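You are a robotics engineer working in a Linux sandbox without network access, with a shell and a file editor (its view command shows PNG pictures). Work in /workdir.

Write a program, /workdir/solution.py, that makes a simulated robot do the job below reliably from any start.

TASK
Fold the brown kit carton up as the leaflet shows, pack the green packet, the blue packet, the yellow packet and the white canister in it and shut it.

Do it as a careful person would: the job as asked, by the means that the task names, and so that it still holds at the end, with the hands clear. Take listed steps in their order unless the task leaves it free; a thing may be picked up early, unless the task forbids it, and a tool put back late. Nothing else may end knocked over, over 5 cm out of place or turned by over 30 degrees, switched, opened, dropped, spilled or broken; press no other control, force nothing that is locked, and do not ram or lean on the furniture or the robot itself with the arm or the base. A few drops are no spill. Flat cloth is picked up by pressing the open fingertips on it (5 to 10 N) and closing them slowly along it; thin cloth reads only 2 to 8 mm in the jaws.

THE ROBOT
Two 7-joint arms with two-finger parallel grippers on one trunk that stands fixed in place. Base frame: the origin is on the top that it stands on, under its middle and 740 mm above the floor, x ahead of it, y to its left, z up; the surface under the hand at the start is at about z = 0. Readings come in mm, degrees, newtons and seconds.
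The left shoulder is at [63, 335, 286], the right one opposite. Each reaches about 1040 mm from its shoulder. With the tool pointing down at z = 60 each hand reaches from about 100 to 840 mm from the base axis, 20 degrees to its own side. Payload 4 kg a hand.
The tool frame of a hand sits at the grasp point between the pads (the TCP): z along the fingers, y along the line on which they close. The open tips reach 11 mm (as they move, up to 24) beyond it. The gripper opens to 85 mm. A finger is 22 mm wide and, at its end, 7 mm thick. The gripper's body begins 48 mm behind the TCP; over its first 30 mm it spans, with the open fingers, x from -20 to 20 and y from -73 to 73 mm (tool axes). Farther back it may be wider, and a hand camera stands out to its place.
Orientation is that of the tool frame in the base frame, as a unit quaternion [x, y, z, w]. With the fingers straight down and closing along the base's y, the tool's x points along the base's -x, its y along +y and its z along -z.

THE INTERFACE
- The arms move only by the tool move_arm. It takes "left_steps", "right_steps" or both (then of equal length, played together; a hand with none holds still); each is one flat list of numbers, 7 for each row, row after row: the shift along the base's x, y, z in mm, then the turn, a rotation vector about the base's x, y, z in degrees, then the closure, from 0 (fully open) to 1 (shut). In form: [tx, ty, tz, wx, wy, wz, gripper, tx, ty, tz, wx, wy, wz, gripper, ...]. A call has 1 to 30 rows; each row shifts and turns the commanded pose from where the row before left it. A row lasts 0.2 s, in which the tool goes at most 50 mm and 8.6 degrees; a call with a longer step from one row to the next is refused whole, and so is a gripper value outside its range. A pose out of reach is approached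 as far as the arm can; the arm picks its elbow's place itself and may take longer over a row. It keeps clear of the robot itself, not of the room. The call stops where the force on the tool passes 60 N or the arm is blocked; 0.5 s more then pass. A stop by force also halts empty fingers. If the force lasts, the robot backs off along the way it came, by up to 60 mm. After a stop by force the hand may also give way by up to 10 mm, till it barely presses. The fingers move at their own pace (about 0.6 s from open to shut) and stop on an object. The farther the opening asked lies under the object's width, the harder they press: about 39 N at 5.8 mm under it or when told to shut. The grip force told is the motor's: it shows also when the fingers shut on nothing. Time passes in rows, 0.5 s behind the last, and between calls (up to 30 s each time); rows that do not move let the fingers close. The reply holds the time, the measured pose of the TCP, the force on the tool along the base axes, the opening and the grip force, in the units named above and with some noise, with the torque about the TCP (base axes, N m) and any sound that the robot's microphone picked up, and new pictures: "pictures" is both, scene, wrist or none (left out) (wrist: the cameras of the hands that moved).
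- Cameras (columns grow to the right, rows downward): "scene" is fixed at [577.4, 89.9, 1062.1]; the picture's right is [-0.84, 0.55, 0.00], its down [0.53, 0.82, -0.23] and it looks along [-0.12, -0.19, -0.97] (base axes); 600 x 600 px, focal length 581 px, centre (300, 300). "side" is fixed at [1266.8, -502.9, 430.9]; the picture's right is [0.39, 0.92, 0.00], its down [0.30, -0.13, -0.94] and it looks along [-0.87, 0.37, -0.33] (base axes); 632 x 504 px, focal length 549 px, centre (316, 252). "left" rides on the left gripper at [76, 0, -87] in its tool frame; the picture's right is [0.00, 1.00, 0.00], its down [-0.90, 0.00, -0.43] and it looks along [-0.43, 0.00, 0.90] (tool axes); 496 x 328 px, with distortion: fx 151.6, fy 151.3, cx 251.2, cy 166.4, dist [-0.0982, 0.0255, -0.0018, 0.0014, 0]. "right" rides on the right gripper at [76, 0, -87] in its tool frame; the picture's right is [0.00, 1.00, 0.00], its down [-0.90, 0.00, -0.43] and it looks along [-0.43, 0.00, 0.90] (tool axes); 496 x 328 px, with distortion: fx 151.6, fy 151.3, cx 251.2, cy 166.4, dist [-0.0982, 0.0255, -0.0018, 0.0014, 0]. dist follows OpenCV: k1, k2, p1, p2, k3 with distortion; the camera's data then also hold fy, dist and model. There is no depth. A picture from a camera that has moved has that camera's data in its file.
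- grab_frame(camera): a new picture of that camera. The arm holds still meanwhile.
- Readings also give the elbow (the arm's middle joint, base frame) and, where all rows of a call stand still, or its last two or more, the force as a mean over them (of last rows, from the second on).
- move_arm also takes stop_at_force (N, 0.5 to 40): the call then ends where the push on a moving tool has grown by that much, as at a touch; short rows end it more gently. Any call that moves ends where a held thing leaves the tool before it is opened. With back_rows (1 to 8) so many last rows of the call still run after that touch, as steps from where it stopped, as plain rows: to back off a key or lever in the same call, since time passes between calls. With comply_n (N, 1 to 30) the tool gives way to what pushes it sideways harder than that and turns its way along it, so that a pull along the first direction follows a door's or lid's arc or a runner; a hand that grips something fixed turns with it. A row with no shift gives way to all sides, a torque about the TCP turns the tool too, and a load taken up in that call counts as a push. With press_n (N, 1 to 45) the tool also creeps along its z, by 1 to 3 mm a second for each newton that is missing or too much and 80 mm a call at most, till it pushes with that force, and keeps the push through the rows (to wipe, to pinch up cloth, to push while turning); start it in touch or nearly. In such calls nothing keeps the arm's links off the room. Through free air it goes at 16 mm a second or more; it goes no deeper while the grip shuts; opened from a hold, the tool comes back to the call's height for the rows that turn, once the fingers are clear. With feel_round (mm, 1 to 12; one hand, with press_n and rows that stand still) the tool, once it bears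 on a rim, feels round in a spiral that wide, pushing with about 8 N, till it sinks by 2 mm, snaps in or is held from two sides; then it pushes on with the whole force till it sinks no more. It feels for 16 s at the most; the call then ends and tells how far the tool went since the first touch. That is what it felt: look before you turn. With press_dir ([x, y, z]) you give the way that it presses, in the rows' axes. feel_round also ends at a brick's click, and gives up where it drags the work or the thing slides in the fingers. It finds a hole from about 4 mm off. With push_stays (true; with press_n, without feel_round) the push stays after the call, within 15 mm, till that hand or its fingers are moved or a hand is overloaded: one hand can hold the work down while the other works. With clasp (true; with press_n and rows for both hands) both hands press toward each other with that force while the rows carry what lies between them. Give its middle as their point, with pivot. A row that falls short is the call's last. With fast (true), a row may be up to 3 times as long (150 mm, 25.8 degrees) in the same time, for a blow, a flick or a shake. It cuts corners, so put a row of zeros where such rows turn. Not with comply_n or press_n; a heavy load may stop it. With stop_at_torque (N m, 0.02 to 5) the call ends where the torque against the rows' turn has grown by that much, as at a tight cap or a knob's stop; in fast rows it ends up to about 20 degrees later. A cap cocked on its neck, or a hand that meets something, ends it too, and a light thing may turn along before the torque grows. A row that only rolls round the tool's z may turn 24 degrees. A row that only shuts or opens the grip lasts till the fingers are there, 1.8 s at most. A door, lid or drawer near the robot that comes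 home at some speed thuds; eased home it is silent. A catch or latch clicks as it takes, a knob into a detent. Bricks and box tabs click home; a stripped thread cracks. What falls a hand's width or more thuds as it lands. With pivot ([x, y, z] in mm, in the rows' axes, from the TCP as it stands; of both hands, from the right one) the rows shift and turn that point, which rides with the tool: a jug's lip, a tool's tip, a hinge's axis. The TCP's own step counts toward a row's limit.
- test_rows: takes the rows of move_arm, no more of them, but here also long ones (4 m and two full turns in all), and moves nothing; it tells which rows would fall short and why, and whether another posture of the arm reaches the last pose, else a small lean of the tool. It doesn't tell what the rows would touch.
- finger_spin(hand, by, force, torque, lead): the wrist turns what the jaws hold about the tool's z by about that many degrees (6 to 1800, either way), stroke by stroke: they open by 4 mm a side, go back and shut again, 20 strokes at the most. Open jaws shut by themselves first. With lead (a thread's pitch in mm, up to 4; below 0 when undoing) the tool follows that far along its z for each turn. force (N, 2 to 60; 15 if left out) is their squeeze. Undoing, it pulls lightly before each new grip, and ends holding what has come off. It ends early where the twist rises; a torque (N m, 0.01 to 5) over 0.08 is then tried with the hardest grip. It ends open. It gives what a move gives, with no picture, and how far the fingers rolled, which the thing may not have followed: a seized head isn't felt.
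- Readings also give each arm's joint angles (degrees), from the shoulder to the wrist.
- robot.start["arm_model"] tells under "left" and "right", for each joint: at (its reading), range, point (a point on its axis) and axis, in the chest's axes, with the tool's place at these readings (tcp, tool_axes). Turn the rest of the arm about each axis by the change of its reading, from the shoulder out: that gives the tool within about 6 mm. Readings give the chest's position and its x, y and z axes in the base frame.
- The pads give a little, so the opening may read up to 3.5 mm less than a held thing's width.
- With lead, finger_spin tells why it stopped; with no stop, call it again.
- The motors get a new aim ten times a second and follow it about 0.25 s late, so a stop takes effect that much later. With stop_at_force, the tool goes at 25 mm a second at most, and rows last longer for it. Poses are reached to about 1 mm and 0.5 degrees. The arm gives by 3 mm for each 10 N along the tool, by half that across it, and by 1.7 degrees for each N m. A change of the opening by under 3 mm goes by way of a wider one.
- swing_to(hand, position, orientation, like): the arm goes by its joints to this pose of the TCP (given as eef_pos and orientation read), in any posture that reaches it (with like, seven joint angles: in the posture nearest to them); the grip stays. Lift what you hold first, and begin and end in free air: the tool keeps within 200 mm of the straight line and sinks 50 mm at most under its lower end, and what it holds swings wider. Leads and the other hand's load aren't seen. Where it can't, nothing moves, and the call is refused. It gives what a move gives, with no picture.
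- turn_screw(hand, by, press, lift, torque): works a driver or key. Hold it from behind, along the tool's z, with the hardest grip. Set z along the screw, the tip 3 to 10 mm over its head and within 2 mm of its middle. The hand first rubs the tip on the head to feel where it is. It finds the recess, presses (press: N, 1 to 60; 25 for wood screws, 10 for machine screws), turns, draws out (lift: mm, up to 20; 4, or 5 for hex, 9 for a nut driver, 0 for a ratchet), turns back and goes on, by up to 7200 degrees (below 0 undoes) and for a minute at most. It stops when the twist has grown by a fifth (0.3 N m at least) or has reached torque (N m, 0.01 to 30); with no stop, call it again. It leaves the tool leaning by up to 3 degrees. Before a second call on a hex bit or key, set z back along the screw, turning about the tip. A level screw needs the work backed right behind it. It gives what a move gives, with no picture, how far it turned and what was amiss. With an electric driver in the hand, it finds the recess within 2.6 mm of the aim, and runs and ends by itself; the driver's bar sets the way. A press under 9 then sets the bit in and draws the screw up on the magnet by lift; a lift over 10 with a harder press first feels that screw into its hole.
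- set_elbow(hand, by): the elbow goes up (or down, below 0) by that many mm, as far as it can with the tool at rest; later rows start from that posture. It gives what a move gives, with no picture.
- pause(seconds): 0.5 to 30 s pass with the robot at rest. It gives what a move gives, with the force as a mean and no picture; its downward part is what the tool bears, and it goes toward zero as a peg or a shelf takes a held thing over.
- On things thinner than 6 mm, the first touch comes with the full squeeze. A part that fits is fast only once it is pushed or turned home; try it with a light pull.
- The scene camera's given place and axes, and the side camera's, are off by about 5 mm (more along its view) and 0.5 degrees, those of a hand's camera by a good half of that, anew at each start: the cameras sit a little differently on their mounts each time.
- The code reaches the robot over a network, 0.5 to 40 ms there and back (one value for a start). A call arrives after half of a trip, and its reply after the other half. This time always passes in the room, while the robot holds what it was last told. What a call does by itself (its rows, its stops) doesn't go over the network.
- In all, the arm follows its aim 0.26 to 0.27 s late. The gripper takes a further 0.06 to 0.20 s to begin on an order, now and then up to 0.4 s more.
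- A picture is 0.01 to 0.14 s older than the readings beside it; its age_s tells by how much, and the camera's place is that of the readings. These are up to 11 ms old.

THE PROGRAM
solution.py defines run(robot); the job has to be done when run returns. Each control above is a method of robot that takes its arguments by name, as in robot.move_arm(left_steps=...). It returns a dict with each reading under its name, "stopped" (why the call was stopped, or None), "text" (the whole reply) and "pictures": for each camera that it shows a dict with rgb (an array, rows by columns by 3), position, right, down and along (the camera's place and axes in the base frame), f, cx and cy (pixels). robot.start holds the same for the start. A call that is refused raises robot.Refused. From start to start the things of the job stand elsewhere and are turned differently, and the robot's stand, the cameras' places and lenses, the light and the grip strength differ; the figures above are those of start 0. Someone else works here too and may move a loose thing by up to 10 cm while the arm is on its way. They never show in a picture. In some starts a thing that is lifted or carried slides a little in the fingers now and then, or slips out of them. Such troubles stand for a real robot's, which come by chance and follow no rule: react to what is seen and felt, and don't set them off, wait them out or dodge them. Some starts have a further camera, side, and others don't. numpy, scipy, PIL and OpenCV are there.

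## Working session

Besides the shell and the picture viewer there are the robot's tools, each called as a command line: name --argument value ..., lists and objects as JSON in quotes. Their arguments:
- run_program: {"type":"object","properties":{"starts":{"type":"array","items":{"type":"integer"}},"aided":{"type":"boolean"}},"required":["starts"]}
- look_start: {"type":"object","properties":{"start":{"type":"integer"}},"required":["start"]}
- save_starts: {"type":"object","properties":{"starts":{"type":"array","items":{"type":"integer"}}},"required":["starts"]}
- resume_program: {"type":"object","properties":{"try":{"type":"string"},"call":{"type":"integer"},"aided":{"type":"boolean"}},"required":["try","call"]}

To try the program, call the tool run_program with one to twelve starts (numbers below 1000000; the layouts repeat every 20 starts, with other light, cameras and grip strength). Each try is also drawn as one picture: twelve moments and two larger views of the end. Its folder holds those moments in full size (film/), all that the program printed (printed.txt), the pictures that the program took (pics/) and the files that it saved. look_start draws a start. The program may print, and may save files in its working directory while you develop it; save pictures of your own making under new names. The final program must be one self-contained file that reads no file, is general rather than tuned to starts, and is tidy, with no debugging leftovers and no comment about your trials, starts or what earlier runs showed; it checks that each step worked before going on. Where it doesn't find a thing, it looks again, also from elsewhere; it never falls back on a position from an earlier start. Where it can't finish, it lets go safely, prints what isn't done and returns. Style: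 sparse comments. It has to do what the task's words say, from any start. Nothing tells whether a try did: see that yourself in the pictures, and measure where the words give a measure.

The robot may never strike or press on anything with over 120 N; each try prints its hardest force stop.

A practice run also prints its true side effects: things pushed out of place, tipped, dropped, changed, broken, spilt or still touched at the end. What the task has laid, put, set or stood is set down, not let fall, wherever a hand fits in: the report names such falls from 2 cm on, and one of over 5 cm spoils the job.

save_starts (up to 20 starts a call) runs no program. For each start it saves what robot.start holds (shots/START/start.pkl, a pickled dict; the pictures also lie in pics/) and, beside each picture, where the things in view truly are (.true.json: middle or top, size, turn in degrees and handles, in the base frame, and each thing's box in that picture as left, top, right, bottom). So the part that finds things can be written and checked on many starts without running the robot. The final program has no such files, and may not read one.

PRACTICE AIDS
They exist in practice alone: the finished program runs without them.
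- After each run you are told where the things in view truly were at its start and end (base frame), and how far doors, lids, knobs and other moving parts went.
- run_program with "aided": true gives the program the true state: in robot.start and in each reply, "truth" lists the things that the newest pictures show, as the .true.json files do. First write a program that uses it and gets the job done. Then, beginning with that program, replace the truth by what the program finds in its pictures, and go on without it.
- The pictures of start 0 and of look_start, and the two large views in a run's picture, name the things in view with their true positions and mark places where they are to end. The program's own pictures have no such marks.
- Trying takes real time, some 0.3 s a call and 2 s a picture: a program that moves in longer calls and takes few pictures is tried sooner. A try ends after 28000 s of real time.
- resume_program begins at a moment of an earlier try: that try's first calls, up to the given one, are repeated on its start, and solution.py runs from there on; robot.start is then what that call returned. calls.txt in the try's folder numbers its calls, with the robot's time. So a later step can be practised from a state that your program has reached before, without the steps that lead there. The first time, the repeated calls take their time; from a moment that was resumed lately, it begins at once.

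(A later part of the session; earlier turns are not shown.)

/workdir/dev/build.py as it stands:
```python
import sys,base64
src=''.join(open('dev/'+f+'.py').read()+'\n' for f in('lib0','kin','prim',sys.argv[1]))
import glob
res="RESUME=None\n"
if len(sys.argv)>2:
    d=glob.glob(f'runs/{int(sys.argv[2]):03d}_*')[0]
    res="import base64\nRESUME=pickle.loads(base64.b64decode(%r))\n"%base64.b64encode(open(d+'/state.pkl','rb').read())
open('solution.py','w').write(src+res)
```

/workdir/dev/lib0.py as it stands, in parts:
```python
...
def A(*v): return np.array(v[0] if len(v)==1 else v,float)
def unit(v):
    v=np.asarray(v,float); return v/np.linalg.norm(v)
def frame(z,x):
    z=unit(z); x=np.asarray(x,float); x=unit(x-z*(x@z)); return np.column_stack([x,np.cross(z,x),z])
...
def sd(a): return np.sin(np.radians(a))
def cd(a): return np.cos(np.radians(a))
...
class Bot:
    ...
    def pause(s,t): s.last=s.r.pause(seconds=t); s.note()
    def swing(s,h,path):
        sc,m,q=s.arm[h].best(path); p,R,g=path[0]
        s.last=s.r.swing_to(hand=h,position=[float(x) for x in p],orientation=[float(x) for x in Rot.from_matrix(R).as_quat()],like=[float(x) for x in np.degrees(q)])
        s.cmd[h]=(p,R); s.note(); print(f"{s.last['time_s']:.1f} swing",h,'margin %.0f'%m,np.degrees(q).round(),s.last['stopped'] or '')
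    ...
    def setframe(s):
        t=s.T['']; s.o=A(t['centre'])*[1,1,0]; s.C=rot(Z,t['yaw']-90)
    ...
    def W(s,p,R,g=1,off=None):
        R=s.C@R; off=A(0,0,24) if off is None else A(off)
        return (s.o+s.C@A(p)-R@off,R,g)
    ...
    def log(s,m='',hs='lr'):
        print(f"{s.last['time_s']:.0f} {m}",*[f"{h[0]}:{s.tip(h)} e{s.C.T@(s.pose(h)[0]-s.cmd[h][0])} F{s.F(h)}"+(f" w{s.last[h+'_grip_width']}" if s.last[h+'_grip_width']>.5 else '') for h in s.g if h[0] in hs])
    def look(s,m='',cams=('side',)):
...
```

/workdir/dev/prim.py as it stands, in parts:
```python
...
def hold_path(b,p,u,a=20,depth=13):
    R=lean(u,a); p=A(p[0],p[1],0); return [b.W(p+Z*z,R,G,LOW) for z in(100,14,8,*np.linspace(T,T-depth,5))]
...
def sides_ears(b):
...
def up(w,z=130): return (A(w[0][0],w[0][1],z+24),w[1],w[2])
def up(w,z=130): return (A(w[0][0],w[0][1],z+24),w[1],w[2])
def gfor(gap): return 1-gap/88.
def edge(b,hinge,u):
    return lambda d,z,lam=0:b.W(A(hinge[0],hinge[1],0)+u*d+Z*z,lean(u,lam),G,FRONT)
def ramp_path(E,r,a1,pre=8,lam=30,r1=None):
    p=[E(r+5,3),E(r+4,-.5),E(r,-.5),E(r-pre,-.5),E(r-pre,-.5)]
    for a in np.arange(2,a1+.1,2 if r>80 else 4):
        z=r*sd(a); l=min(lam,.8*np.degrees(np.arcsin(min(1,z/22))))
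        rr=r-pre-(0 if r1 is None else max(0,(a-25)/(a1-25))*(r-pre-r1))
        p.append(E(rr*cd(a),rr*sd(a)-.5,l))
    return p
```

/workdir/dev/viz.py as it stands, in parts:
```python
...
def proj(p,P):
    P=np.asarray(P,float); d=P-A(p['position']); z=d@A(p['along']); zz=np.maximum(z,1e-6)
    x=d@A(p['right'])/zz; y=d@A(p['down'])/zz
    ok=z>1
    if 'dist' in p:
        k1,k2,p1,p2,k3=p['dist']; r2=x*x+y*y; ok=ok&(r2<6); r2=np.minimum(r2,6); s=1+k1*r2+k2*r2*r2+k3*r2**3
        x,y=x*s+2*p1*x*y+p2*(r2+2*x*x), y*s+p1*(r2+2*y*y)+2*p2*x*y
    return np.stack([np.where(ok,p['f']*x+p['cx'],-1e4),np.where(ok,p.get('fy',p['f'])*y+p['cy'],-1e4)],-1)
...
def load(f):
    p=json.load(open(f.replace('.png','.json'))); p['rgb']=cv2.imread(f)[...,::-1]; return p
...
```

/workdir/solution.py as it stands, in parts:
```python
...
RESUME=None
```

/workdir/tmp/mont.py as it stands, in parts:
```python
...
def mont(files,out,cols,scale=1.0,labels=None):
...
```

```bash
cd /workdir; sed -i 's/^G=.7;/G=1;/' dev/prim.py; cat > dev/e4.py <<'E'
def run(robot):
    b=Bot(robot)
    if not RESUME: b.setframe(); sides_ears(b)
    b.look('',('scene',)); b.setframe()
    b.run(left=[up(b.cmd['left']+(G,),160)],right=[up(b.cmd['right']+(G,),160)])
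    h2=hold_path(b,(-25,0),-X,25); E=edge(b,(71.5,0),X); r=103.5
    Q=ramp_path(E,r,60,r1=85,lam=20)
    gap=33; g=gfor(gap); R=frame(-Z,Y)
    K=lambda x,z,g=g,gap=gap:b.W(A(x+7+gap/2,0,z),R,g)
    b.swing('left',[E(r+5,140)]+Q[::4]+[b.W(A(200,0,80),frame(-Z,X+Y)),K(180,30),K(35,20)]); b.swing('right',[up(h2[0],160)]+h2[:2])
    b.run(right=h2,hold=2)
    b.run(left=[E(r+5,12)]+Q); b.log('60','l'); b.look()
    b.run(left=[E(r+10,60,20),K(200,50),K(185,22)]); b.look('rel')
    pol=lambda a,r:K(71.5+r*cd(a),HZ+r*sd(a))
    b.run(left=[K(71.5+99*cd(a),99*sd(a)-17) for a in np.arange(24,47,4)]); b.log('46','l'); b.look()
    b.run(left=[pol(a,84) for a in np.arange(47,98,5)]); b.log('97','l'); b.look('',('side','right'))
    b.run(left=[K(67-33*sd(be),51+33*cd(be)+1.5*sd(be)) for be in np.arange(20,91,10)]); b.log('be90','l'); b.look('',('side','right'))
    b.run(left=[K(34,38)],step=4); b.log('dn','l'); b.look('',('side','right'))
    b.run(left=[K(34,20)],step=4); b.log('dn','l'); b.look('',('side','right'))
    b.run(left=[b.W(A(68.2-(gp-9)/2,0,18),R,gfor(gp)) for gp in(27,21,15)],hold=3); b.log('15','l'); b.look('',('side','right'))
    b.run(left=[b.W(A(68.2,0,18),R,1)],hold=4); b.log('shut'); b.look('',('side','right'))
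    b.run(left=[b.W(A(68.2,0,18),R,.6)],hold=3); b.run(left=[b.W(A(68.2,0,130),R,.6)]); b.look('rel',('side','right','left','scene'))
E
python3 dev/build.py e4 15
```

```text
(no output)
```

resume_program --try "015_start18" --call 31 --aided true

```text
start 18: the program ran to its end; ended at 170 s after 36 calls; force stops 0; side effects: kit carton is still touched; picture: runs/018_start18/film.png
truly, at the start (base frame, mm): brown kit carton middle [407.0, -48.0, 2.0], turned 129.0 degrees; green packet middle [557.0, -217.0, 9.0], turned 176.0 degrees; brown kit carton inside top [405.0, -49.0, 3.0], turned 129.0 degrees; blue packet middle [603.0, -136.0, 9.0], turned -126.0 degrees; yellow packet middle [189.0, 29.0, 9.0], turned -33.0 degrees; white canister middle [191.0, 183.0, 9.0], turned 89.0 degrees; brown kit carton left back ear middle [405.0, -198.0, 2.0], turned to 0.0 degrees (shut 90.0, open 0.0); brown kit carton left side middle [480.0, -138.0, 2.0], turned to 0.0 degrees (shut 90.0, open 0.0); brown kit carton left lid wing middle [325.0, -249.0, 2.0], turned to 0.0 degrees (shut 90.0, open 0.0); brown kit carton right front ear middle [410.0, 104.0, 2.0], turned to -0.0 degrees (shut 90.0, open 0.0); brown kit carton left front ear middle [555.0, -77.0, 2.0], turned to -0.0 degrees (shut 90.0, open 0.0); brown kit carton back wall middle [332.0, -108.0, 2.0], turned to -0.0 degrees (shut 90.0, open 0.0); brown kit carton inner wall middle [525.0, 48.0, 2.0], turned to -0.0 degrees (shut 90.0, open 0.0); brown kit carton wall top middle [503.0, 30.0, 2.0], turned to -0.0 degrees (shut 90.0, open 0.0); brown kit carton front wall middle [482.0, 13.0, 2.0], turned to -0.0 degrees (shut 90.0, open 0.0); brown kit carton right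 side middle [334.0, 43.0, 2.0], turned to 0.0 degrees (shut 90.0, open 0.0)
truly, at the end (base frame, mm): brown kit carton middle [413.0, -48.0, 1.0], turned 129.0 degrees; green packet middle [557.0, -217.0, 9.0], turned 176.0 degrees; brown kit carton inside top [412.0, -49.0, 3.0], turned 129.0 degrees; blue packet middle [603.0, -136.0, 9.0], turned -126.0 degrees; yellow packet middle [189.0, 29.0, 9.0], turned -33.0 degrees; white canister middle [191.0, 183.0, 9.0], turned 89.0 degrees; brown kit carton back wall middle [339.0, -109.0, 1.0], turned to 0.1 degrees (shut 90.0, open 0.0); brown kit carton left back ear middle [402.0, -151.0, 33.0], turned to 78.4 degrees (shut 90.0, open 0.0); brown kit carton right back ear middle [312.0, -36.0, 34.0], turned to 84.5 degrees (shut 90.0, open 0.0); brown kit carton left side middle [476.0, -125.0, 25.0], turned to 73.1 degrees (shut 90.0, open 0.0); brown kit carton right side middle [350.0, 29.0, 25.0], turned to 70.8 degrees (shut 90.0, open 0.0); brown kit carton left front ear middle [514.0, -57.0, 33.0], turned to 81.3 degrees (shut 90.0, open 0.0); brown kit carton right front ear middle [422.0, 52.0, 34.0], turned to 86.6 degrees (shut 90.0, open 0.0); brown kit carton front wall middle [488.0, 13.0, 2.0], turned to 1.0 degrees (shut 90.0, open 0.0); brown kit carton wall top middle [509.0, 30.0, 2.0], turned to -1.0 degrees (shut 90.0, open 0.0); brown kit carton lid middle [268.0, -167.0, 2.0], turned to -0.1 degrees (shut 90.0, open 0.0)
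truly, parts that move: brown kit carton left back ear turns from 90 (shut) to 0 (open) degrees: 0 at the start, 0 to 78.4 on the way, 78.4 at the end; brown kit carton left side turns from 90 (shut) to 0 (open) degrees: 0 at the start, 0 to 73.1 on the way, 73.1 at the end; brown kit carton left lid wing turns from 90 (shut) to 0 (open) degrees: 0 at the start, 0 to 0 on the way, 0 at the end; brown kit carton right front ear turns from 90 (shut) to 0 (open) degrees: -0 at the start, -0 to 86.6 on the way, 86.6 at the end; brown kit carton left front ear turns from 90 (shut) to 0 (open) degrees: -0 at the start, -0 to 81.3 on the way, 81.3 at the end; brown kit carton back wall turns from 90 (shut) to 0 (open) degrees: -0 at the start, -0 to 0.1 on the way, 0.1 at the end; brown kit carton inner wall turns from 90 (shut) to 0 (open) degrees: -0 at the start, -1.1 to -0 on the way, -1.1 at the end; brown kit carton wall top turns from 90 (shut) to 0 (open) degrees: -0 at the start, -1 to -0 on the way, -1 at the end
resumed 122.6 122.6
LOOK  [ 4.  -4.6  2. ] 129.0 0 lbe=78 lfe=81 ls=73 rbe=84 rfe=87 rs=71
130.6 swing left margin 36 [ 40.  42.  25.  74. -18.  68. -53.] 
136.1 swing right margin 10 [  59.   12.   25.  127.  -21.   18. -159.] 
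148 60 l:[124.2  -0.2  70.5] e[-0.2 -0.2  1.2] F[-0.4 -0.6 -0.1]
LOOK  [0. 0. 1.] 129.0 0 fw=1 iw=-1 lbe=78 lfe=81 ls=73 rbe=84 rfe=87 rs=71 wt=-1
LOOK rel [0. 0. 1.] 129.0 0 fw=1 iw=-1 lbe=78 lfe=81 ls=73 rbe=84 rfe=87 rs=71 wt=-1
154 46 l:[164.4  -1.   51.3] e[-1.7 -0.9 -0.5] F[ 0.3 -0.4  0.3] w31.9
LOOK  [0. 0. 1.] 129.0 0 fw=1 iw=-1 lbe=78 lfe=81 ls=73 rbe=84 rfe=87 rs=71 wt=-1
157 97 l:[84.6 -1.  85.7] e[-0.1 -1.   0.7] F[ 0.7 -1.   0.5] w31.9
LOOK  [0. 0. 1.] 129.0 0 fw=1 iw=-1 lbe=78 lfe=81 ls=73 rbe=84 rfe=87 rs=71 wt=-1
160 be90 l:[57.5 -0.9 53.3] e[ 0.1 -0.8  0.8] F[ 0.1 -0.6  0.2] w31.9
LOOK  [0. 0. 1.] 129.0 0 fw=1 iw=-1 lbe=78 lfe=81 ls=73 rbe=84 rfe=87 rs=71 wt=-1
161 dn l:[57.4  0.4 38.2] e[-0.   0.4  0.2] F[-0.7 -0.2  0.5] w31.9
LOOK  [0. 0. 1.] 129.0 0 fw=1 iw=-1 lbe=78 lfe=81 ls=73 rbe=84 rfe=87 rs=71 wt=-1
163 dn l:[56.4 -0.4 19.2] e[-1.  -0.3 -0.8] F[ 0.5 -0.3 -0.3] w31.9
LOOK  [0. 0. 1.] 129.0 0 fw=1 iw=-1 lbe=78 lfe=81 ls=73 rbe=84 rfe=87 rs=71 wt=-1
165 15 l:[64.1 -0.7 17.9] e[-1.1 -0.7 -0.1] F[ 0.1  0.2 -0.3] w14.0
LOOK  [0.6 0.8 1. ] 129.0 0 fw=1 iw=-1 lbe=78 lfe=81 ls=73 rbe=84 rfe=87 rs=71 wt=-1
167 shut l:[66.9 -1.2 17.2] e[-1.2 -1.2 -0.8] F[ 0.3 -0.6 -0.1] r:[-12.9  -1.4   7. ] e[ 1.8 -1.3 12.1] F[-5.3 -0.8 29.9]
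LOOK  [0.6 0.8 1. ] 129.0 0 fw=1 iw=-1 lbe=78 lfe=81 ls=73 rbe=84 rfe=87 rs=71 wt=-1
LOOK rel [0.6 0.8 1. ] 129.0 0 fw=1 lbe=78 lfe=81 ls=73 rbe=84 rfe=87 rs=71 wt=-1
```

```bash
cd /workdir; cat > dev/e5.py <<'E'
def run(robot):
    b=Bot(robot); b.look('',('scene',)); b.setframe()
    b.run(left=[up(b.cmd['left']+(G,),160)],right=[up(b.cmd['right']+(G,),160)])
    h2=hold_path(b,(-25,0),-X,20)
    E=edge(b,(71.5,0),X); r=103.5
    b.swing('left',[E(r+5,140),E(r,0),E(50,80,30)]); b.swing('right',[up(h2[0],160)]+h2[:2])
    b.run(right=h2,hold=2)
    def raw():
        T={t['name'][17:]:t for t in b.r.grab_frame(camera='side')['truth']}
        print('   ',[T[n]['now'] for n in('front wall','wall top','inner wall') if n in T])
    for rise,n in((45,4),(55,4),(55,8)):
        b.run(left=[E(r+5,12),E(r+5,3),E(r+4,-1),E(r,-1),E(r-9,-1)]); b.log('pre','l')
        b.run(left=[E(np.sqrt(r*r-z*z)-9-z*z/900,z) for z in np.linspace(0,rise,n+1)[1:]],hold=0); b.log('up','l'); raw()
        b.pause(1); b.log('1s','l'); raw()
        b.run(left=[E(r+8,rise)]); raw()
E
python3 dev/build.py e5 15
```

```text
(no output)
```

resume_program --try "015_start18" --call 31 --aided true

```text
start 18: the program ran to its end; ended at 157 s after 26 calls; force stops 0; side effects: kit carton is still touched; picture: runs/019_start18/film.png
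truly, at the start (base frame, mm): brown kit carton middle [407.0, -48.0, 2.0], turned 129.0 degrees; green packet middle [557.0, -217.0, 9.0], turned 176.0 degrees; brown kit carton inside top [405.0, -49.0, 3.0], turned 129.0 degrees; blue packet middle [603.0, -136.0, 9.0], turned -126.0 degrees; yellow packet middle [189.0, 29.0, 9.0], turned -33.0 degrees; white canister middle [191.0, 183.0, 9.0], turned 89.0 degrees; brown kit carton left back ear middle [405.0, -198.0, 2.0], turned to 0.0 degrees (shut 90.0, open 0.0); brown kit carton left side middle [480.0, -138.0, 2.0], turned to 0.0 degrees (shut 90.0, open 0.0); brown kit carton left lid wing middle [325.0, -249.0, 2.0], turned to 0.0 degrees (shut 90.0, open 0.0); brown kit carton right front ear middle [410.0, 104.0, 2.0], turned to -0.0 degrees (shut 90.0, open 0.0); brown kit carton left front ear middle [555.0, -77.0, 2.0], turned to -0.0 degrees (shut 90.0, open 0.0); brown kit carton back wall middle [332.0, -108.0, 2.0], turned to -0.0 degrees (shut 90.0, open 0.0); brown kit carton inner wall middle [525.0, 48.0, 2.0], turned to -0.0 degrees (shut 90.0, open 0.0); brown kit carton wall top middle [503.0, 30.0, 2.0], turned to -0.0 degrees (shut 90.0, open 0.0); brown kit carton front wall middle [482.0, 13.0, 2.0], turned to -0.0 degrees (shut 90.0, open 0.0); brown kit carton right side middle [334.0, 43.0, 2.0], turned to 0.0 degrees (shut 90.0, open 0.0)
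truly, at the end (base frame, mm): brown kit carton middle [413.0, -49.0, 1.0], turned 129.0 degrees; green packet middle [557.0, -217.0, 9.0], turned 176.0 degrees; brown kit carton inside top [412.0, -50.0, 3.0], turned 129.0 degrees; blue packet middle [603.0, -136.0, 9.0], turned -126.0 degrees; yellow packet middle [189.0, 29.0, 9.0], turned -33.0 degrees; white canister middle [191.0, 183.0, 9.0], turned 89.0 degrees; brown kit carton inner wall middle [529.0, 46.0, 15.0], turned to 0.2 degrees (shut 90.0, open 0.0); brown kit carton back wall middle [338.0, -110.0, 1.0], turned to 0.1 degrees (shut 90.0, open 0.0); brown kit carton left back ear middle [402.0, -152.0, 33.0], turned to 78.4 degrees (shut 90.0, open 0.0); brown kit carton right back ear middle [311.0, -36.0, 34.0], turned to 84.5 degrees (shut 90.0, open 0.0); brown kit carton wall top middle [509.0, 29.0, 7.0], turned to 11.5 degrees (shut 90.0, open 0.0); brown kit carton left side middle [475.0, -125.0, 25.0], turned to 73.1 degrees (shut 90.0, open 0.0); brown kit carton right side middle [350.0, 28.0, 25.0], turned to 70.7 degrees (shut 90.0, open 0.0); brown kit carton left front ear middle [514.0, -58.0, 33.0], turned to 81.3 degrees (shut 90.0, open 0.0); brown kit carton right front ear middle [421.0, 51.0, 34.0], turned to 86.6 degrees (shut 90.0, open 0.0); brown kit carton front wall middle [487.0, 12.0, 4.0], turned to 5.1 degrees (shut 90.0, open 0.0)
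truly, parts that move: brown kit carton left back ear turns from 90 (shut) to 0 (open) degrees: 0 at the start, 0 to 78.4 on the way, 78.4 at the end; brown kit carton left side turns from 90 (shut) to 0 (open) degrees: 0 at the start, 0 to 73.1 on the way, 73.1 at the end; brown kit carton left lid wing turns from 90 (shut) to 0 (open) degrees: 0 at the start, 0 to 0 on the way, 0 at the end; brown kit carton right front ear turns from 90 (shut) to 0 (open) degrees: -0 at the start, -0 to 86.6 on the way, 86.6 at the end; brown kit carton left front ear turns from 90 (shut) to 0 (open) degrees: -0 at the start, -0 to 81.3 on the way, 81.3 at the end; brown kit carton back wall turns from 90 (shut) to 0 (open) degrees: -0 at the start, -0 to 0.1 on the way, 0.1 at the end; brown kit carton inner wall turns from 90 (shut) to 0 (open) degrees: -0 at the start, -1.3 to 14.9 on the way, 0.2 at the end; brown kit carton wall top turns from 90 (shut) to 0 (open) degrees: -0 at the start, -0 to 30.7 on the way, 11.5 at the end
resumed 122.6 122.6
LOOK  [ 4.  -4.6  2. ] 129.0 0 lbe=78 lfe=81 ls=73 rbe=84 rfe=87 rs=71
130.0 swing left margin 42 [ 27.  41.   0.  73.   0.  66. -66.] 
135.0 swing right margin 16 [  78.   17.   50.  122.  -32.   30. -147.] 
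141 pre l:[185.2   1.7   0. ] e[7.8 1.7 1. ] F[11.2  1.7  0.6]
142 up l:[171.4   1.4  45.6] e[6.6 1.3 0.6] F[7.8 0.6 2.6]
    [11.8, 16.9, 14.3]
144 1s l:[171.3   1.4  45.7] e[6.5 1.3 0.7] F[7.4 0.9 1.5]
    [11.8, 17.1, 14.3]
    [0.1, 1.8, -1.3]
147 pre l:[185.3  -0.2   0.1] e[ 8.  -0.   1.1] F[10.3 -1.   2.6]
148 up l:[161.7  -0.6  53.6] e[ 3.7 -0.6 -1.4] F[5.2 1.8 2.3]
    [12.1, 30.2, 14.9]
150 1s l:[161.6  -0.6  53.6] e[ 3.6 -0.6 -1.4] F[5.  1.1 1.7]
    [12.0, 30.7, 14.9]
    [0.1, 10.6, -0.5]
152 pre l:[184.5   0.2   0.1] e[7.3 0.2 1.1] F[ 7.6 -0.1 -0.1]
155 up l:[158.3   0.6  54. ] e[ 0.4  0.6 -1. ] F[ 2.1  0.8 -0.5]
    [21.7, 27.3, 9.5]
156 1s l:[158.2   0.1  54.3] e[ 0.4  0.1 -0.7] F[ 2.5  0.3 -1.2]
    [21.7, 27.2, 9.5]
    [5.1, 11.5, 0.2]
```

```bash
cd /workdir; cat >> dev/prim.py <<'E'
def crack(b,h,E,r,rise,pre=9,shrink=0):
    b.run(**{h:[E(r+5,12),E(r+5,3),E(r+4,-1.2),E(r,-1.2),E(r-pre,-1.2)]}); b.log('pre',h[0])
    b.run(**{h:[E(np.sqrt(r*r-z*z)-pre-shrink*(z/rise)**2,z) for z in np.linspace(0,rise,5)[1:]]},hold=3); b.log('up',h[0])
    b.run(**{h:[E(r+5,rise)]})
E
python3 - <<'E'
s=open('/workdir/dev/e4.py').read()
s=s.replace("    b.run(left=[E(r+5,12)]+Q)","    crack(b,'left',E,r,55,shrink=3); b.look()\n    b.run(left=[E(r+5,12)]+Q)").replace("r1=85,lam=20","r1=85,lam=25")
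open('/workdir/dev/e4.py','w').write(s)
E
python3 dev/build.py e4 15
```

```text
(no output)
```

resume_program --try "015_start18" --call 31 --aided true

```text
start 18: the program ran to its end; ended at 178 s after 41 calls; force stops 0; side effects: kit carton is still touched; picture: runs/020_start18/film.png
truly, at the start (base frame, mm): brown kit carton middle [407.0, -48.0, 2.0], turned 129.0 degrees; green packet middle [557.0, -217.0, 9.0], turned 176.0 degrees; brown kit carton inside top [405.0, -49.0, 3.0], turned 129.0 degrees; blue packet middle [603.0, -136.0, 9.0], turned -126.0 degrees; yellow packet middle [189.0, 29.0, 9.0], turned -33.0 degrees; white canister middle [191.0, 183.0, 9.0], turned 89.0 degrees; brown kit carton left back ear middle [405.0, -198.0, 2.0], turned to 0.0 degrees (shut 90.0, open 0.0); brown kit carton left side middle [480.0, -138.0, 2.0], turned to 0.0 degrees (shut 90.0, open 0.0); brown kit carton left lid wing middle [325.0, -249.0, 2.0], turned to 0.0 degrees (shut 90.0, open 0.0); brown kit carton right front ear middle [410.0, 104.0, 2.0], turned to -0.0 degrees (shut 90.0, open 0.0); brown kit carton left front ear middle [555.0, -77.0, 2.0], turned to -0.0 degrees (shut 90.0, open 0.0); brown kit carton back wall middle [332.0, -108.0, 2.0], turned to -0.0 degrees (shut 90.0, open 0.0); brown kit carton inner wall middle [525.0, 48.0, 2.0], turned to -0.0 degrees (shut 90.0, open 0.0); brown kit carton wall top middle [503.0, 30.0, 2.0], turned to -0.0 degrees (shut 90.0, open 0.0); brown kit carton front wall middle [482.0, 13.0, 2.0], turned to -0.0 degrees (shut 90.0, open 0.0); brown kit carton right side middle [334.0, 43.0, 2.0], turned to 0.0 degrees (shut 90.0, open 0.0)
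truly, at the end (base frame, mm): brown kit carton middle [409.0, -51.0, 1.0], turned 129.0 degrees; green packet middle [557.0, -217.0, 9.0], turned 176.0 degrees; brown kit carton inside top [408.0, -52.0, 3.0], turned 129.0 degrees; blue packet middle [603.0, -136.0, 9.0], turned -126.0 degrees; yellow packet middle [189.0, 29.0, 9.0], turned -33.0 degrees; white canister middle [191.0, 183.0, 9.0], turned 89.0 degrees; brown kit carton back wall middle [334.0, -111.0, 1.0], turned to 0.1 degrees (shut 90.0, open 0.0); brown kit carton inner wall middle [478.0, 4.0, 71.0], turned to 1.5 degrees (shut 90.0, open 0.0); brown kit carton left back ear middle [400.0, -157.0, 35.0], turned to 78.3 degrees (shut 90.0, open 0.0); brown kit carton right back ear middle [306.0, -36.0, 35.0], turned to 84.4 degrees (shut 90.0, open 0.0); brown kit carton left side middle [473.0, -130.0, 24.0], turned to 66.7 degrees (shut 90.0, open 0.0); brown kit carton front wall middle [476.0, 3.0, 22.0], turned to 56.2 degrees (shut 90.0, open 0.0); brown kit carton right side middle [345.0, 28.0, 24.0], turned to 66.3 degrees (shut 90.0, open 0.0); brown kit carton wall top middle [485.0, 10.0, 46.0], turned to 52.9 degrees (shut 90.0, open 0.0); brown kit carton left front ear middle [509.0, -66.0, 36.0], turned to 90.3 degrees (shut 90.0, open 0.0); brown kit carton right front ear middle [415.0, 50.0, 36.0], turned to 90.6 degrees (shut 90.0, open 0.0)
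truly, parts that move: brown kit carton left back ear turns from 90 (shut) to 0 (open) degrees: 0 at the start, 0 to 78.4 on the way, 78.3 at the end; brown kit carton left side turns from 90 (shut) to 0 (open) degrees: 0 at the start, 0 to 81.7 on the way, 66.7 at the end; brown kit carton left lid wing turns from 90 (shut) to 0 (open) degrees: 0 at the start, 0 to 0 on the way, 0 at the end; brown kit carton right front ear turns from 90 (shut) to 0 (open) degrees: -0 at the start, -0 to 154.9 on the way, 90.6 at the end; brown kit carton left front ear turns from 90 (shut) to 0 (open) degrees: -0 at the start, -0 to 155.1 on the way, 90.3 at the end; brown kit carton back wall turns from 90 (shut) to 0 (open) degrees: -0 at the start, -0 to 0.1 on the way, 0.1 at the end; brown kit carton inner wall turns from 90 (shut) to 0 (open) degrees: -0 at the start, -1.6 to 13.3 on the way, 1.5 at the end; brown kit carton wall top turns from 90 (shut) to 0 (open) degrees: -0 at the start, -0 to 98.3 on the way, 52.9 at the end
resumed 122.6 122.6
LOOK  [ 4.  -4.6  2. ] 129.0 0 lbe=78 lfe=81 ls=73 rbe=84 rfe=87 rs=71
130.6 swing left margin 35 [ 40.  42.  25.  74. -18.  68. -53.] 
136.1 swing right margin 10 [  59.   12.   25.  127.  -21.   18. -159.] 
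141 pre l:[185.3   0.7   0.3] e[7.9 0.7 1.5] F[9.4 0.8 1.8]
143 up l:[158.4   1.   55.2] e[0.2 0.9 0.2] F[-0.3 -0.2  0.1]
LOOK  [0. 0. 1.] 129.0 0 iw=-2 lbe=78 lfe=81 ls=73 rbe=84 rfe=87 rs=71 wt=2
153 60 l:[124.   -0.9  68.4] e[ 0.  -0.9 -0. ] F[ 2.5 -0.5  0. ]
LOOK  [0. 0. 1.] 129.0 0 fw=53 iw=7 lbe=78 lfe=81 ls=73 rbe=84 rfe=87 rs=71 wt=12
LOOK rel [0. 0. 1.] 129.0 0 fw=22 iw=1 lbe=78 lfe=81 ls=73 rbe=84 rfe=87 rs=71 wt=5
159 46 l:[168.6   0.5  53.1] e[2.4 0.7 1.3] F[2.8 0.7 2.6] w31.6
LOOK  [0. 0. 1.] 129.0 0 fw=42 iw=5 lbe=78 lfe=81 ls=73 rbe=84 rfe=87 rs=71 wt=10
162 97 l:[84.5 -1.  85.8] e[-0.3 -0.9  0.8] F[ 2.5  0.  -0.8] w31.6
LOOK  [0. 0. 1.] 129.0 0 fw=93 iw=6 lbe=78 lfe=98 ls=73 rbe=84 rfe=97 rs=71 wt=11
164 be90 l:[54.4 -1.3 60.4] e[-2.8 -1.2  7.9] F[-1.1  2.4 12.6] w32.9
LOOK  [0. 0. 1.] 129.0 0 fw=97 iw=13 lbe=78 lfe=124 ls=75 rbe=84 rfe=125 rs=74 wt=53
167 dn l:[53.3 -2.4 50.7] e[-4.1 -2.2 12.7] F[-4.2  3.2 21.4] w35.0
LOOK  [0. 0. 1.] 129.0 0 fw=94 iw=10 lbe=78 lfe=129 ls=82 rbe=84 rfe=130 rs=82 wt=70
169 dn l:[56.8 -2.8 26.3] e[-0.7 -2.6  6.3] F[ 1.8 -1.2 13.1] w59.1
LOOK  [0. 0. 1.] 129.0 0 fw=105 iw=3 lbe=78 lfe=149 ls=68 rbe=84 rfe=149 rs=68 wt=61
  STOP stopped in row 4 (left hand): the held thing left the tool; 
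172 15 l:[64.5 -2.5 22. ] e[-0.7 -2.5  4. ] F[ 0.2  0.6 10.9] w34.4
LOOK  [-4.4  1.   1. ] 129.0 0 fw=83 iw=7 lbe=78 lfe=155 ls=68 rbe=84 rfe=155 rs=67 wt=94
174 shut l:[67.8 -2.4 21.3] e[-0.3 -2.3  3.3] F[1.1 0.3 9.2] w34.4 r:[-13.6  -0.6   7. ] e[ 1.2 -0.5 12.1] F[-5.2 -0.8 30.8]
LOOK  [-4.4  1.   1. ] 129.0 0 fw=79 iw=7 lbe=78 lfe=154 ls=67 rbe=84 rfe=153 rs=67 wt=98
LOOK rel [-4.4  1.   1. ] 129.0 0 fw=56 iw=2 lbe=78 lfe=90 ls=67 rbe=84 rfe=91 rs=66 wt=53
```

```bash
cd /workdir; ls runs/020*/pics | grep png | tr '\n' ' '; python3 - <<'E'
import sys,glob,cv2
sys.path.insert(0,'tmp'); from mont import mont
fs=sorted(glob.glob('runs/020*/pics/*_right.png'))[1:]
ims=[cv2.imread(f)[60:300,90:410] for f in fs[:6]]
mont(ims,'tmp/m.png',3,1.3)
E
```

```text
048_scene.png 058_side.png 062_side.png 064_side.png 067_side.png 069_side.png 070_right.png 072_side.png 073_right.png 075_side.png 076_right.png 079_side.png 080_right.png 083_side.png 084_right.png 086_side.png 087_right.png 090_side.png 091_right.png 092_left.png 093_scene.png 
```

View /workdir/tmp/m.png

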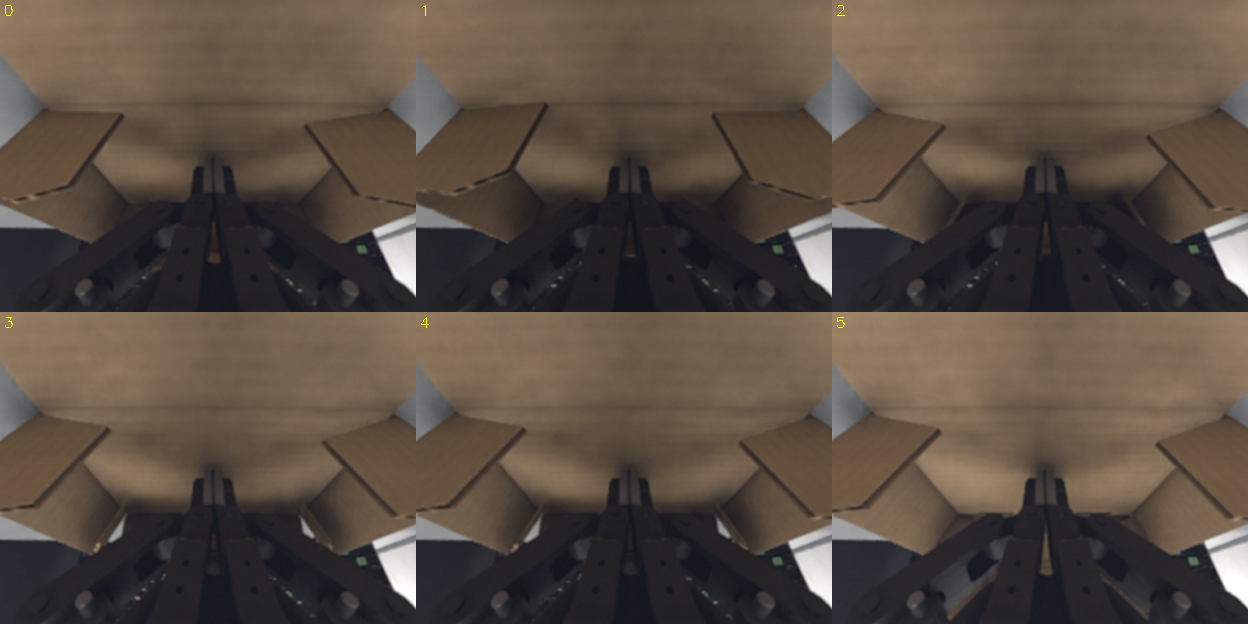

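```bash
cd /workdir; cat > tmp/zs.py <<'E'
import sys,glob,cv2,json,numpy as np
sys.path[:0]=['tmp','dev']; from mont import mont; import viz
def zs(run,cam,P,half,sel,cols=3,px=400):
    fs=sorted(glob.glob(f'runs/{run:03d}*/pics/*_{cam}.png')); fs=[fs[i] for i in sel] if not isinstance(sel,slice) else fs[sel]
    ims=[]
    for f in fs:
        p=viz.load(f); u,v=viz.proj(p,P); im=cv2.getRectSubPix(cv2.imread(f),(2*half,int(1.5*half)),(float(u),float(v)))
        ims.append(cv2.resize(im,(px,int(px*.75)),interpolation=cv2.INTER_CUBIC))
    mont(ims,'tmp/m.png',cols,1,[f.split('/')[-1] for f in fs])
E
python3 -c "
import sys; sys.path.insert(0,'tmp'); from zs import zs
zs(20,'side',[450,-15,50],80,slice(4,10))"
```

```text
(no output)
```

View /workdir/tmp/m.png

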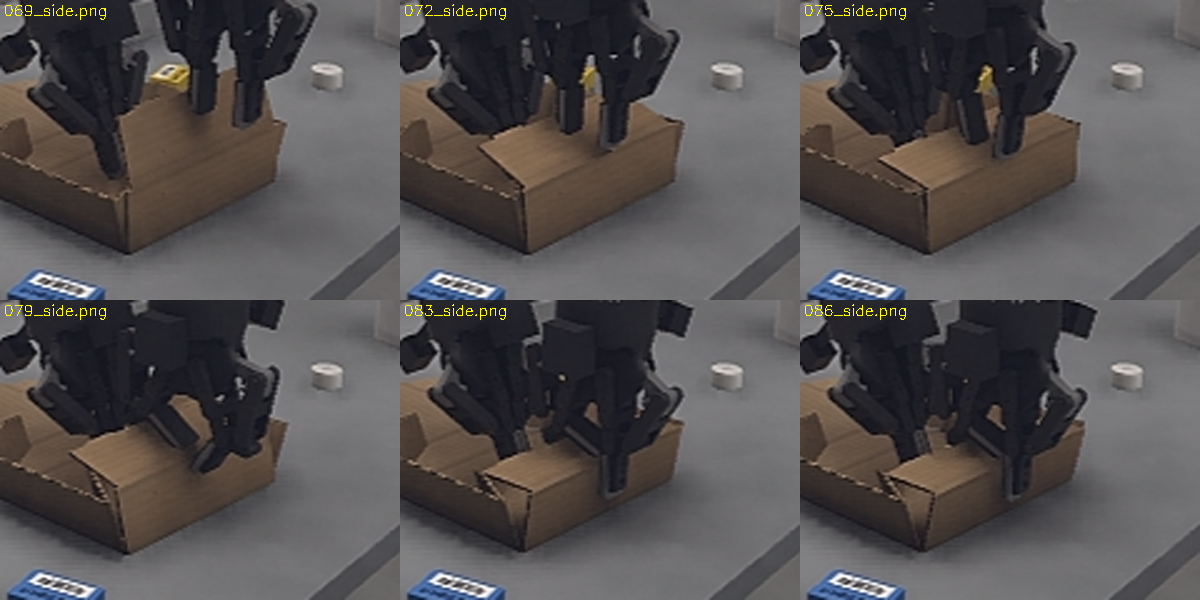

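```bash
cd /workdir; cat > dev/prim.py <<'E'
G=1; T=3.1; HZ=1.6
def lean(u,a,x=None):
    u=unit(u); return frame(-Z*cd(a)-u*sd(a),u if x is None else x)
LOW=[11,0,24]; FRONT=[-11,0,24]
def up(w,z=130): return (A(w[0][0],w[0][1],z+24),w[1],w[2])
def gfor(gap): return 1-gap/85.
def hold_path(b,p,u,a=20,depth=13):
    R=lean(u,a); p=A(p[0],p[1],0); return [b.W(p+Z*z,R,G,LOW) for z in(100,14,8,*np.linspace(T,T-depth,5))]
def edge(b,hinge,u):
    return lambda d,z,lam=0:b.W(A(hinge[0],hinge[1],0)+u*d+Z*z,lean(u,lam),G,FRONT)
def crack(b,h,E,r,rise,pre=9,shrink=0):
    b.run(**{h:[E(r+5,70),E(r+5,12),E(r+5,3),E(r+5,-1.5),E(r+5,-1.5),E(r,-1.5),E(r-pre,-1.5)]}); b.log('pre',h[0])
    b.run(**{h:[E(np.sqrt(r*r-z*z)-pre-shrink*(z/rise)**2,z) for z in np.linspace(0,rise,5)[1:]]},hold=3); b.log('up',h[0])
    b.run(**{h:[E(r+5,rise)]})
def ramp_path(E,r,a1,pre=8,lam=20,r1=None):
    p=[E(r+5,12),E(r+5,3),E(r+5,-1.5),E(r,-1.5),E(r-pre,-1.5),E(r-pre,-1.5)]
    for a in np.arange(0,a1+.1,3 if r>80 else 5)[1:]:
        z=r*sd(a); l=min(lam,.8*np.degrees(np.arcsin(min(1,z/22))))
        rr=r-pre-(0 if r1 is None else max(0,(a-25)/(a1-25))*(r-pre-r1))
        p.append(E(rr*cd(a),rr*sd(a)-.5,l))
    return p
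def fold(b,h,hinge,u,r,a1,dwell=0,lam=20):
    E=edge(b,hinge,u); crack(b,h,E,r,r*.43,pre=7)
    rr=r-14; F=ramp_path(E,r,60,7,lam,rr)
    F+=[E(rr*cd(a)+1.5*sd(a),HZ+rr*sd(a)-1.5*cd(a),lam*min(1,(170-a)/60)) for a in np.linspace(70,a1,9)]
    b.run(**{h:F},hold=2); b.log('fold',h[0])
    if dwell: b.pause(dwell)
    b.run(**{h:[E(5,45),E(15,65),E(15,90)]},step=15)
def ear_path(b,sx,sy,gap=38,end=23):
    R=frame(-Z,X*b.flip[sy]); g=gfor(gap)
    def c(a,z=15,off=0):
        e=A(cd(a)*sx,-sd(a)*sy,0); m=A(-sd(a)*sx,-cd(a)*sy,0)
        return b.W(A(sx*68.3,sy*94,z)+36*e-(1.5+off+11*abs(m[0])+3.5*abs(m[1]))*m+sy*(gap/2+3.5)*Y,R,g)
    f=lambda gp,z=15:b.W(A(sx*41,sy*(93-gp/2),z),R,gfor(gp))
    return [c(0,80,10),c(0,15,10)]+[c(a) for a in np.linspace(0,130,12)]+[f(gap)]+[f(end)]*3,[f(gap)]*2+[f(gap,80)]
def ears(b,h,sy):
    for sx in(1,-1):
        P,Q=ear_path(b,sx,sy); b.run(**{h:P}); b.pause(3); b.log('ear',h[0]); b.look(); b.run(**{h:Q})
def sides_ears(b):
    H={1:'left',-1:'right'}; b.flip={1:1,-1:1}
    hp={s:hold_path(b,(0,45*s),Y*s) for s in H}
    for s in H:
        E=edge(b,(0,91.5*s),Y*s)
        b.swing(H[s],[E(54,180),E(54,0),E(20,30,20)]+hp[s][:2]+ear_path(b,1,s)[0][::4]+ear_path(b,-1,s)[0][::4])
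    b.run(right=hp[-1],hold=2); b.log('hold','r')
    fold(b,'left',(0,91.5),Y,49.2,153,10); b.look()
    b.run(left=hp[1],hold=2); b.run(right=hp[-1][1::-1])
    fold(b,'right',(0,-91.5),-Y,49.2,153,10); b.look('',('side','scene')); b.setframe()
    ears(b,'right',-1)
    b.run(right=hp[-1],hold=2); b.run(left=hp[1][1::-1])
    ears(b,'left',1)
    b.run(right=hp[-1][1::-1])
    b.look('',('side','scene'))
def front(b):
    b.setframe()
    b.run(left=[up(b.cmd['left']+(G,),160)],right=[up(b.cmd['right']+(G,),160)])
    h2=hold_path(b,(-25,0),-X,25); E=edge(b,(71.5,0),X); r=103.5
    Q=ramp_path(E,r,60,r1=85,lam=25)
    Q2=[E(85*cd(a),HZ+85*sd(a),25) for a in np.arange(65,96,5)]
    Q3=[E(-3-35*sd(be)+1.5*cd(be),50.8+35*cd(be)+1.5*sd(be),25*min(1,(130-be)/60)) for be in np.arange(15,91,15)]
    def K(gap,lam,zA,xB=73.5):
        R=lean(X,lam,Y); t=A(cd(lam),0,-sd(lam)); pA=A(xB-gap*cd(lam),0,zA)
        return b.W(pA+t*gap/2,R,gfor(gap))
    b.swing('left',[E(r+5,140)]+Q[::4]+[b.W(A(100,0,120),frame(-Z,X+Y)),K(40,20,70),K(20,0,20)]); b.swing('right',[up(h2[0],160)]+h2[:2])
    b.run(right=h2,hold=2)
    crack(b,'left',E,r,50,shrink=3); b.look()
    b.run(left=Q+Q2); b.log('95','l'); b.look()
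    b.run(left=Q3[:3]); b.log('be45','l'); b.look()
    b.run(left=Q3[3:]); b.log('be90','l'); b.look()
    for z in(42,32):
        b.run(left=[E(-44,z,0)],step=4); b.log('dn','l'); b.look()
    b.pause(5)
    b.run(left=[E(-38,55),E(0,90),E(30,120)],step=15); b.look('rel')
    b.run(left=[K(40,20,120,125),K(40,20,75,125)]); b.run(left=[K(40,20,68,113),K(40,20,58,75)],step=8); b.log('K','l'); b.look()
    for w in((40,20,48),(40,20,40),(34,14,30),(28,8,24),(22,3,19),(16,0,17)):
        b.run(left=[K(*w)],step=4,hold=2); b.log(w,'l'); b.look()
    R=K(0,0,0)[1]; p=K(10,0,17)[0]
    b.run(left=[(p,R,1)],hold=4); b.log('shut'); b.look()
    b.run(left=[(p,R,.6)],hold=3); b.run(left=[(p+Z*110,R,.6)]); b.look('rel',('side','left','scene'))
E
cat > dev/e4.py <<'E'
def run(robot):
    b=Bot(robot)
    if not RESUME: b.setframe(); sides_ears(b)
    else: b.look('',('scene',))
    front(b)
E
python3 dev/build.py e4
```

```text
(no output)
```

run_program --starts '[18]' --aided true

```text
start 18: the program ran to its end; ended at 199 s after 89 calls; force stops 0; side effects: kit carton is still touched; picture: runs/021_start18/film.png
truly, at the start (base frame, mm): brown kit carton middle [407.0, -48.0, 2.0], turned 129.0 degrees; green packet middle [557.0, -217.0, 9.0], turned 176.0 degrees; brown kit carton inside top [405.0, -49.0, 3.0], turned 129.0 degrees; blue packet middle [603.0, -136.0, 9.0], turned -126.0 degrees; yellow packet middle [189.0, 29.0, 9.0], turned -33.0 degrees; white canister middle [191.0, 183.0, 9.0], turned 89.0 degrees; brown kit carton left back ear middle [405.0, -198.0, 2.0], turned to 0.0 degrees (shut 90.0, open 0.0); brown kit carton left side middle [480.0, -138.0, 2.0], turned to 0.0 degrees (shut 90.0, open 0.0); brown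 kit carton left lid wing middle [325.0, -249.0, 2.0], turned to 0.0 degrees (shut 90.0, open 0.0); brown kit carton right front ear middle [410.0, 104.0, 2.0], turned to -0.0 degrees (shut 90.0, open 0.0); brown kit carton left front ear middle [555.0, -77.0, 2.0], turned to -0.0 degrees (shut 90.0, open 0.0); brown kit carton back wall middle [332.0, -108.0, 2.0], turned to -0.0 degrees (shut 90.0, open 0.0); brown kit carton inner wall middle [525.0, 48.0, 2.0], turned to -0.0 degrees (shut 90.0, open 0.0); brown kit carton wall top middle [503.0, 30.0, 2.0], turned to -0.0 degrees (shut 90.0, open 0.0); brown kit carton front wall middle [482.0, 13.0, 2.0], turned to -0.0 degrees (shut 90.0, open 0.0); brown kit carton right side middle [334.0, 43.0, 2.0], turned to 0.0 degrees (shut 90.0, open 0.0)
truly, at the end (base frame, mm): brown kit carton middle [415.0, -52.0, 1.0], turned 130.0 degrees; green packet middle [471.0, -237.0, 9.0], turned -180.0 degrees; brown kit carton inside top [414.0, -53.0, 3.0], turned 130.0 degrees; blue packet middle [603.0, -136.0, 9.0], turned -126.0 degrees; yellow packet middle [189.0, 29.0, 9.0], turned -33.0 degrees; white canister middle [191.0, 183.0, 9.0], turned 89.0 degrees; brown kit carton inner wall middle [474.0, -3.0, 81.0], turned to 1.3 degrees (shut 90.0, open 0.0); brown kit carton back wall middle [341.0, -114.0, 2.0], turned to 0.1 degrees (shut 90.0, open 0.0); brown kit carton wall top middle [475.0, -3.0, 54.0], turned to 7.4 degrees (shut 90.0, open 0.0); brown kit carton front wall middle [472.0, -5.0, 26.0], turned to 82.5 degrees (shut 90.0, open 0.0); brown kit carton right side middle [341.0, 37.0, 3.0], turned to 3.9 degrees (shut 90.0, open 0.0); brown kit carton left side middle [489.0, -142.0, 2.0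], turned to 0.1 degrees (shut 90.0, open 0.0); brown kit carton right back ear middle [267.0, -24.0, 3.0], turned to 0.0 degrees (shut 90.0, open 0.0); brown kit carton left back ear middle [415.0, -203.0, 2.0], turned to 0.3 degrees (shut 90.0, open 0.0); brown kit carton lid middle [271.0, -172.0, 2.0], turned to -0.1 degrees (shut 90.0, open 0.0); brown kit carton right front ear middle [416.0, 99.0, 3.0], turned to -0.0 degrees (shut 90.0, open 0.0)
truly, parts that move: brown kit carton left back ear turns from 90 (shut) to 0 (open) degrees: 0 at the start, 0 to 0.3 on the way, 0.3 at the end; brown kit carton left side turns from 90 (shut) to 0 (open) degrees: 0 at the start, -0.1 to 0.1 on the way, 0.1 at the end; brown kit carton left lid wing turns from 90 (shut) to 0 (open) degrees: 0 at the start, 0 to 0 on the way, -0 at the end; brown kit carton right front ear turns from 90 (shut) to 0 (open) degrees: -0 at the start, -0 to -0 on the way, -0 at the end; brown kit carton left front ear turns from 90 (shut) to 0 (open) degrees: -0 at the start, -0 to 0.1 on the way, 0.1 at the end; brown kit carton back wall turns from 90 (shut) to 0 (open) degrees: -0 at the start, -0 to 0.2 on the way, 0.1 at the end; brown kit carton inner wall turns from 90 (shut) to 0 (open) degrees: -0 at the start, -1.6 to 6.4 on the way, 1.3 at the end; brown kit carton wall top turns from 90 (shut) to 0 (open) degrees: -0 at the start, -0 to 14.5 on the way, 7.4 at the end
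.7  0.9 -0.8]
LOOK  [ 2.9 -7.5  2. ] 130.0 0 rs=4
98 ear r:[ 39.8 -81.5  16. ] e[-1.2 -0.1  1. ] F[-0.2 -0.1 -0.4] w22.8
LOOK  [0. 0. 2.] 130.0 0 rs=4
108 ear r:[-41.1 -81.8  16.2] e[-0.1 -0.3  1.2] F[-0.4  0.2 -0.7] w22.8
LOOK  [0. 0. 2.] 130.0 0 rs=4
127 ear l:[41.8 81.9 15.5] e[0.7 0.4 0.5] F[-0.1  0.5 -0.4] w22.9
LOOK  [0. 0. 2.] 130.0 0 rs=4
138 ear l:[-39.8  81.   14.3] e[ 1.1 -0.5 -0.7] F[ 0.7  1.3 -0.4] w22.7
LOOK  [0. 0. 2.] 130.0 0 rs=4
LOOK  [0. 0. 2.] 130.0 0 rs=4
144.6 swing left margin 35 [ 40.  42.  25.  74. -18.  68. -54.] 
149.8 swing right margin 10 [  58.   12.   25.  127.  -23.   18. -154.] 
156 pre l:[185.3  -0.1   0.4] e[7.8 0.1 1.9] F[10.5 -4.4  0.2]
158 up l:[160.5   0.6  49.7] e[-0.7  0.6 -0.3] F[-0.1 -0.3  0.3]
LOOK  [0. 0. 1.] 130.0 0 iw=-2 rs=4 wt=4
167 95 l:[74.3  0.2 82. ] e[0.3 0.1 0.3] F[ 2.4 -0.1 -0.2]
LOOK  [0. 0. 1.] 130.0 0 fw=88 iw=5 rs=4 wt=13
168 be45 l:[55.1  0.3 71.4] e[ 0.3  0.2 -0.6] F[ 1.4 -0.4  1.6]
LOOK  [0. 0. 1.] 130.0 0 fw=104 iw=5 rs=4 wt=12
170 be90 l:[45.2 -0.7 50.3] e[ 1.1 -0.7  1.2] F[ 0.6 -0.8  1. ]
LOOK  [0. 0. 1.] 130.0 0 fw=124 iw=3 rs=4 wt=10
171 dn l:[39.4 -0.  42.9] e[ 0.9 -0.   0.9] F[ 0.5 -0.7  1.8]
LOOK  [0. 0. 1.] 130.0 0 fw=136 iw=2 rs=4 wt=9
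173 dn l:[38.7 -0.5 36.5] e[ 0.4 -0.4  4.5] F[-0.9 -0.   6.7]
LOOK  [0. 0. 1.] 130.0 0 fw=141 iw=2 rs=4 wt=9
LOOK rel [ 0.8 -0.6  1. ] 130.0 0 fw=82 iw=2 rs=4 wt=8
186 K l:[57.   0.1 51.9] e[0.7 0.  0.8] F[1.2 1.  1. ] w40.0
LOOK  [ 0.8 -0.6  1. ] 130.0 0 fw=121 iw=2 rs=4 wt=7
188 (40, 20, 48) l:[55.   0.6 43. ] e[0.4 0.6 1.8] F[ 0.4 -0.1  0.9] w40.0
LOOK  [ 0.8 -0.6  1. ] 130.0 0 fw=127 iw=2 rs=4 wt=7
189 (40, 20, 40) l:[54.8 -0.1 35.1] e[ 0.1 -0.2  1.9] F[0.5 0.3 1.2] w40.0
LOOK  [ 0.8 -0.6  1. ] 130.0 0 fw=132 iw=2 rs=4 wt=7
191 (34, 14, 30) l:[57.7 -0.8 28.3] e[ 0.7 -0.7  2.4] F[ 1.2 -0.3  3.8] w33.8
LOOK  [ 0.8 -0.6  1. ] 130.0 0 fw=138 iw=2 rs=4 wt=7
192 (28, 8, 24) l:[60.8 -0.7 25.7] e[ 1.2 -0.6  3.7] F[2.2 0.4 5.5] w27.9
LOOK  [ 0.8 -0.6  1. ] 130.0 0 fw=139 iw=1 rs=4 wt=7
193 (22, 3, 19) l:[63.5 -1.4 23. ] e[ 1.  -1.2  4.6] F[1.8 0.  7.4] w22.2
LOOK  [ 0.8 -0.6  1. ] 130.0 0 fw=139 iw=1 rs=4 wt=7
194 (16, 0, 17) l:[67.3 -0.3 19.8] e[ 1.8 -0.2  2.8] F[ 1.4 -1.   4. ] w15.9
LOOK  [ 0.8 -0.6  1. ] 130.0 0 fw=138 iw=1 rs=4 wt=7
196 shut l:[69.   0.3 18.1] e[0.4 0.3 1.1] F[2.4 1.4 0.3] r:[-13.    1.5   7.1] e[ 1.8  1.6 12.3] F[-4.5  3.2 26.6]
LOOK  [ 0.8 -0.6  1. ] 130.0 0 fw=124 iw=1 rs=4 wt=7
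LOOK rel [ 0.8 -0.6  1. ] 130.0 0 fw=82 iw=1 rs=4 wt=7
```

```bash
cd /workdir; head -16 runs/021*/printed.txt
```

```text
16.3 swing left margin 8 [  66.   14.   25.  112.   -7.   55. -167.] 
27.8 swing right margin 23 [ 20.  28.   0.  90.   0.  62. -71.] 
31 hold r:[ -0.4 -34.    6. ] e[-0.3  0.7 12.1] F[-7.3  0.7 27.2]
34 pre l:[  0.1 151.9   0. ] e[0.1 6.8 1.5] F[ 2.8 11.   9.7]
36 up l:[  0.4 140.9  20.4] e[ 0.3  1.  -0.8] F[-0.3 -0.5 -0.1]
44 fold l:[ 0.3 72.4 17.5] e[ 0.4  0.7 -0.3] F[ 0.2 -0.4  0.6]
LOOK  [ 2.6 -4.7  2. ] 130.0 0 rs=4
64 pre r:[   1.3 -148.8    2.8] e[ 1.2 -4.   4.3] F[-0.1 -4.8  9. ]
66 up r:[   1.4 -138.9   20.7] e[ 1.4  1.  -0.5] F[ 0.3 -0.5  0.1]
74 fold r:[  0.4 -72.   17.1] e[ 0.3 -0.2 -0.7] F[-0.7  0.9 -0.8]
LOOK  [ 2.9 -7.5  2. ] 130.0 0 rs=4
98 ear r:[ 39.8 -81.5  16. ] e[-1.2 -0.1  1. ] F[-0.2 -0.1 -0.4] w22.8
LOOK  [0. 0. 2.] 130.0 0 rs=4
108 ear r:[-41.1 -81.8  16.2] e[-0.1 -0.3  1.2] F[-0.4  0.2 -0.7] w22.8
LOOK  [0. 0. 2.] 130.0 0 rs=4
127 ear l:[41.8 81.9 15.5] e[0.7 0.4 0.5] F[-0.1  0.5 -0.4] w22.9
```

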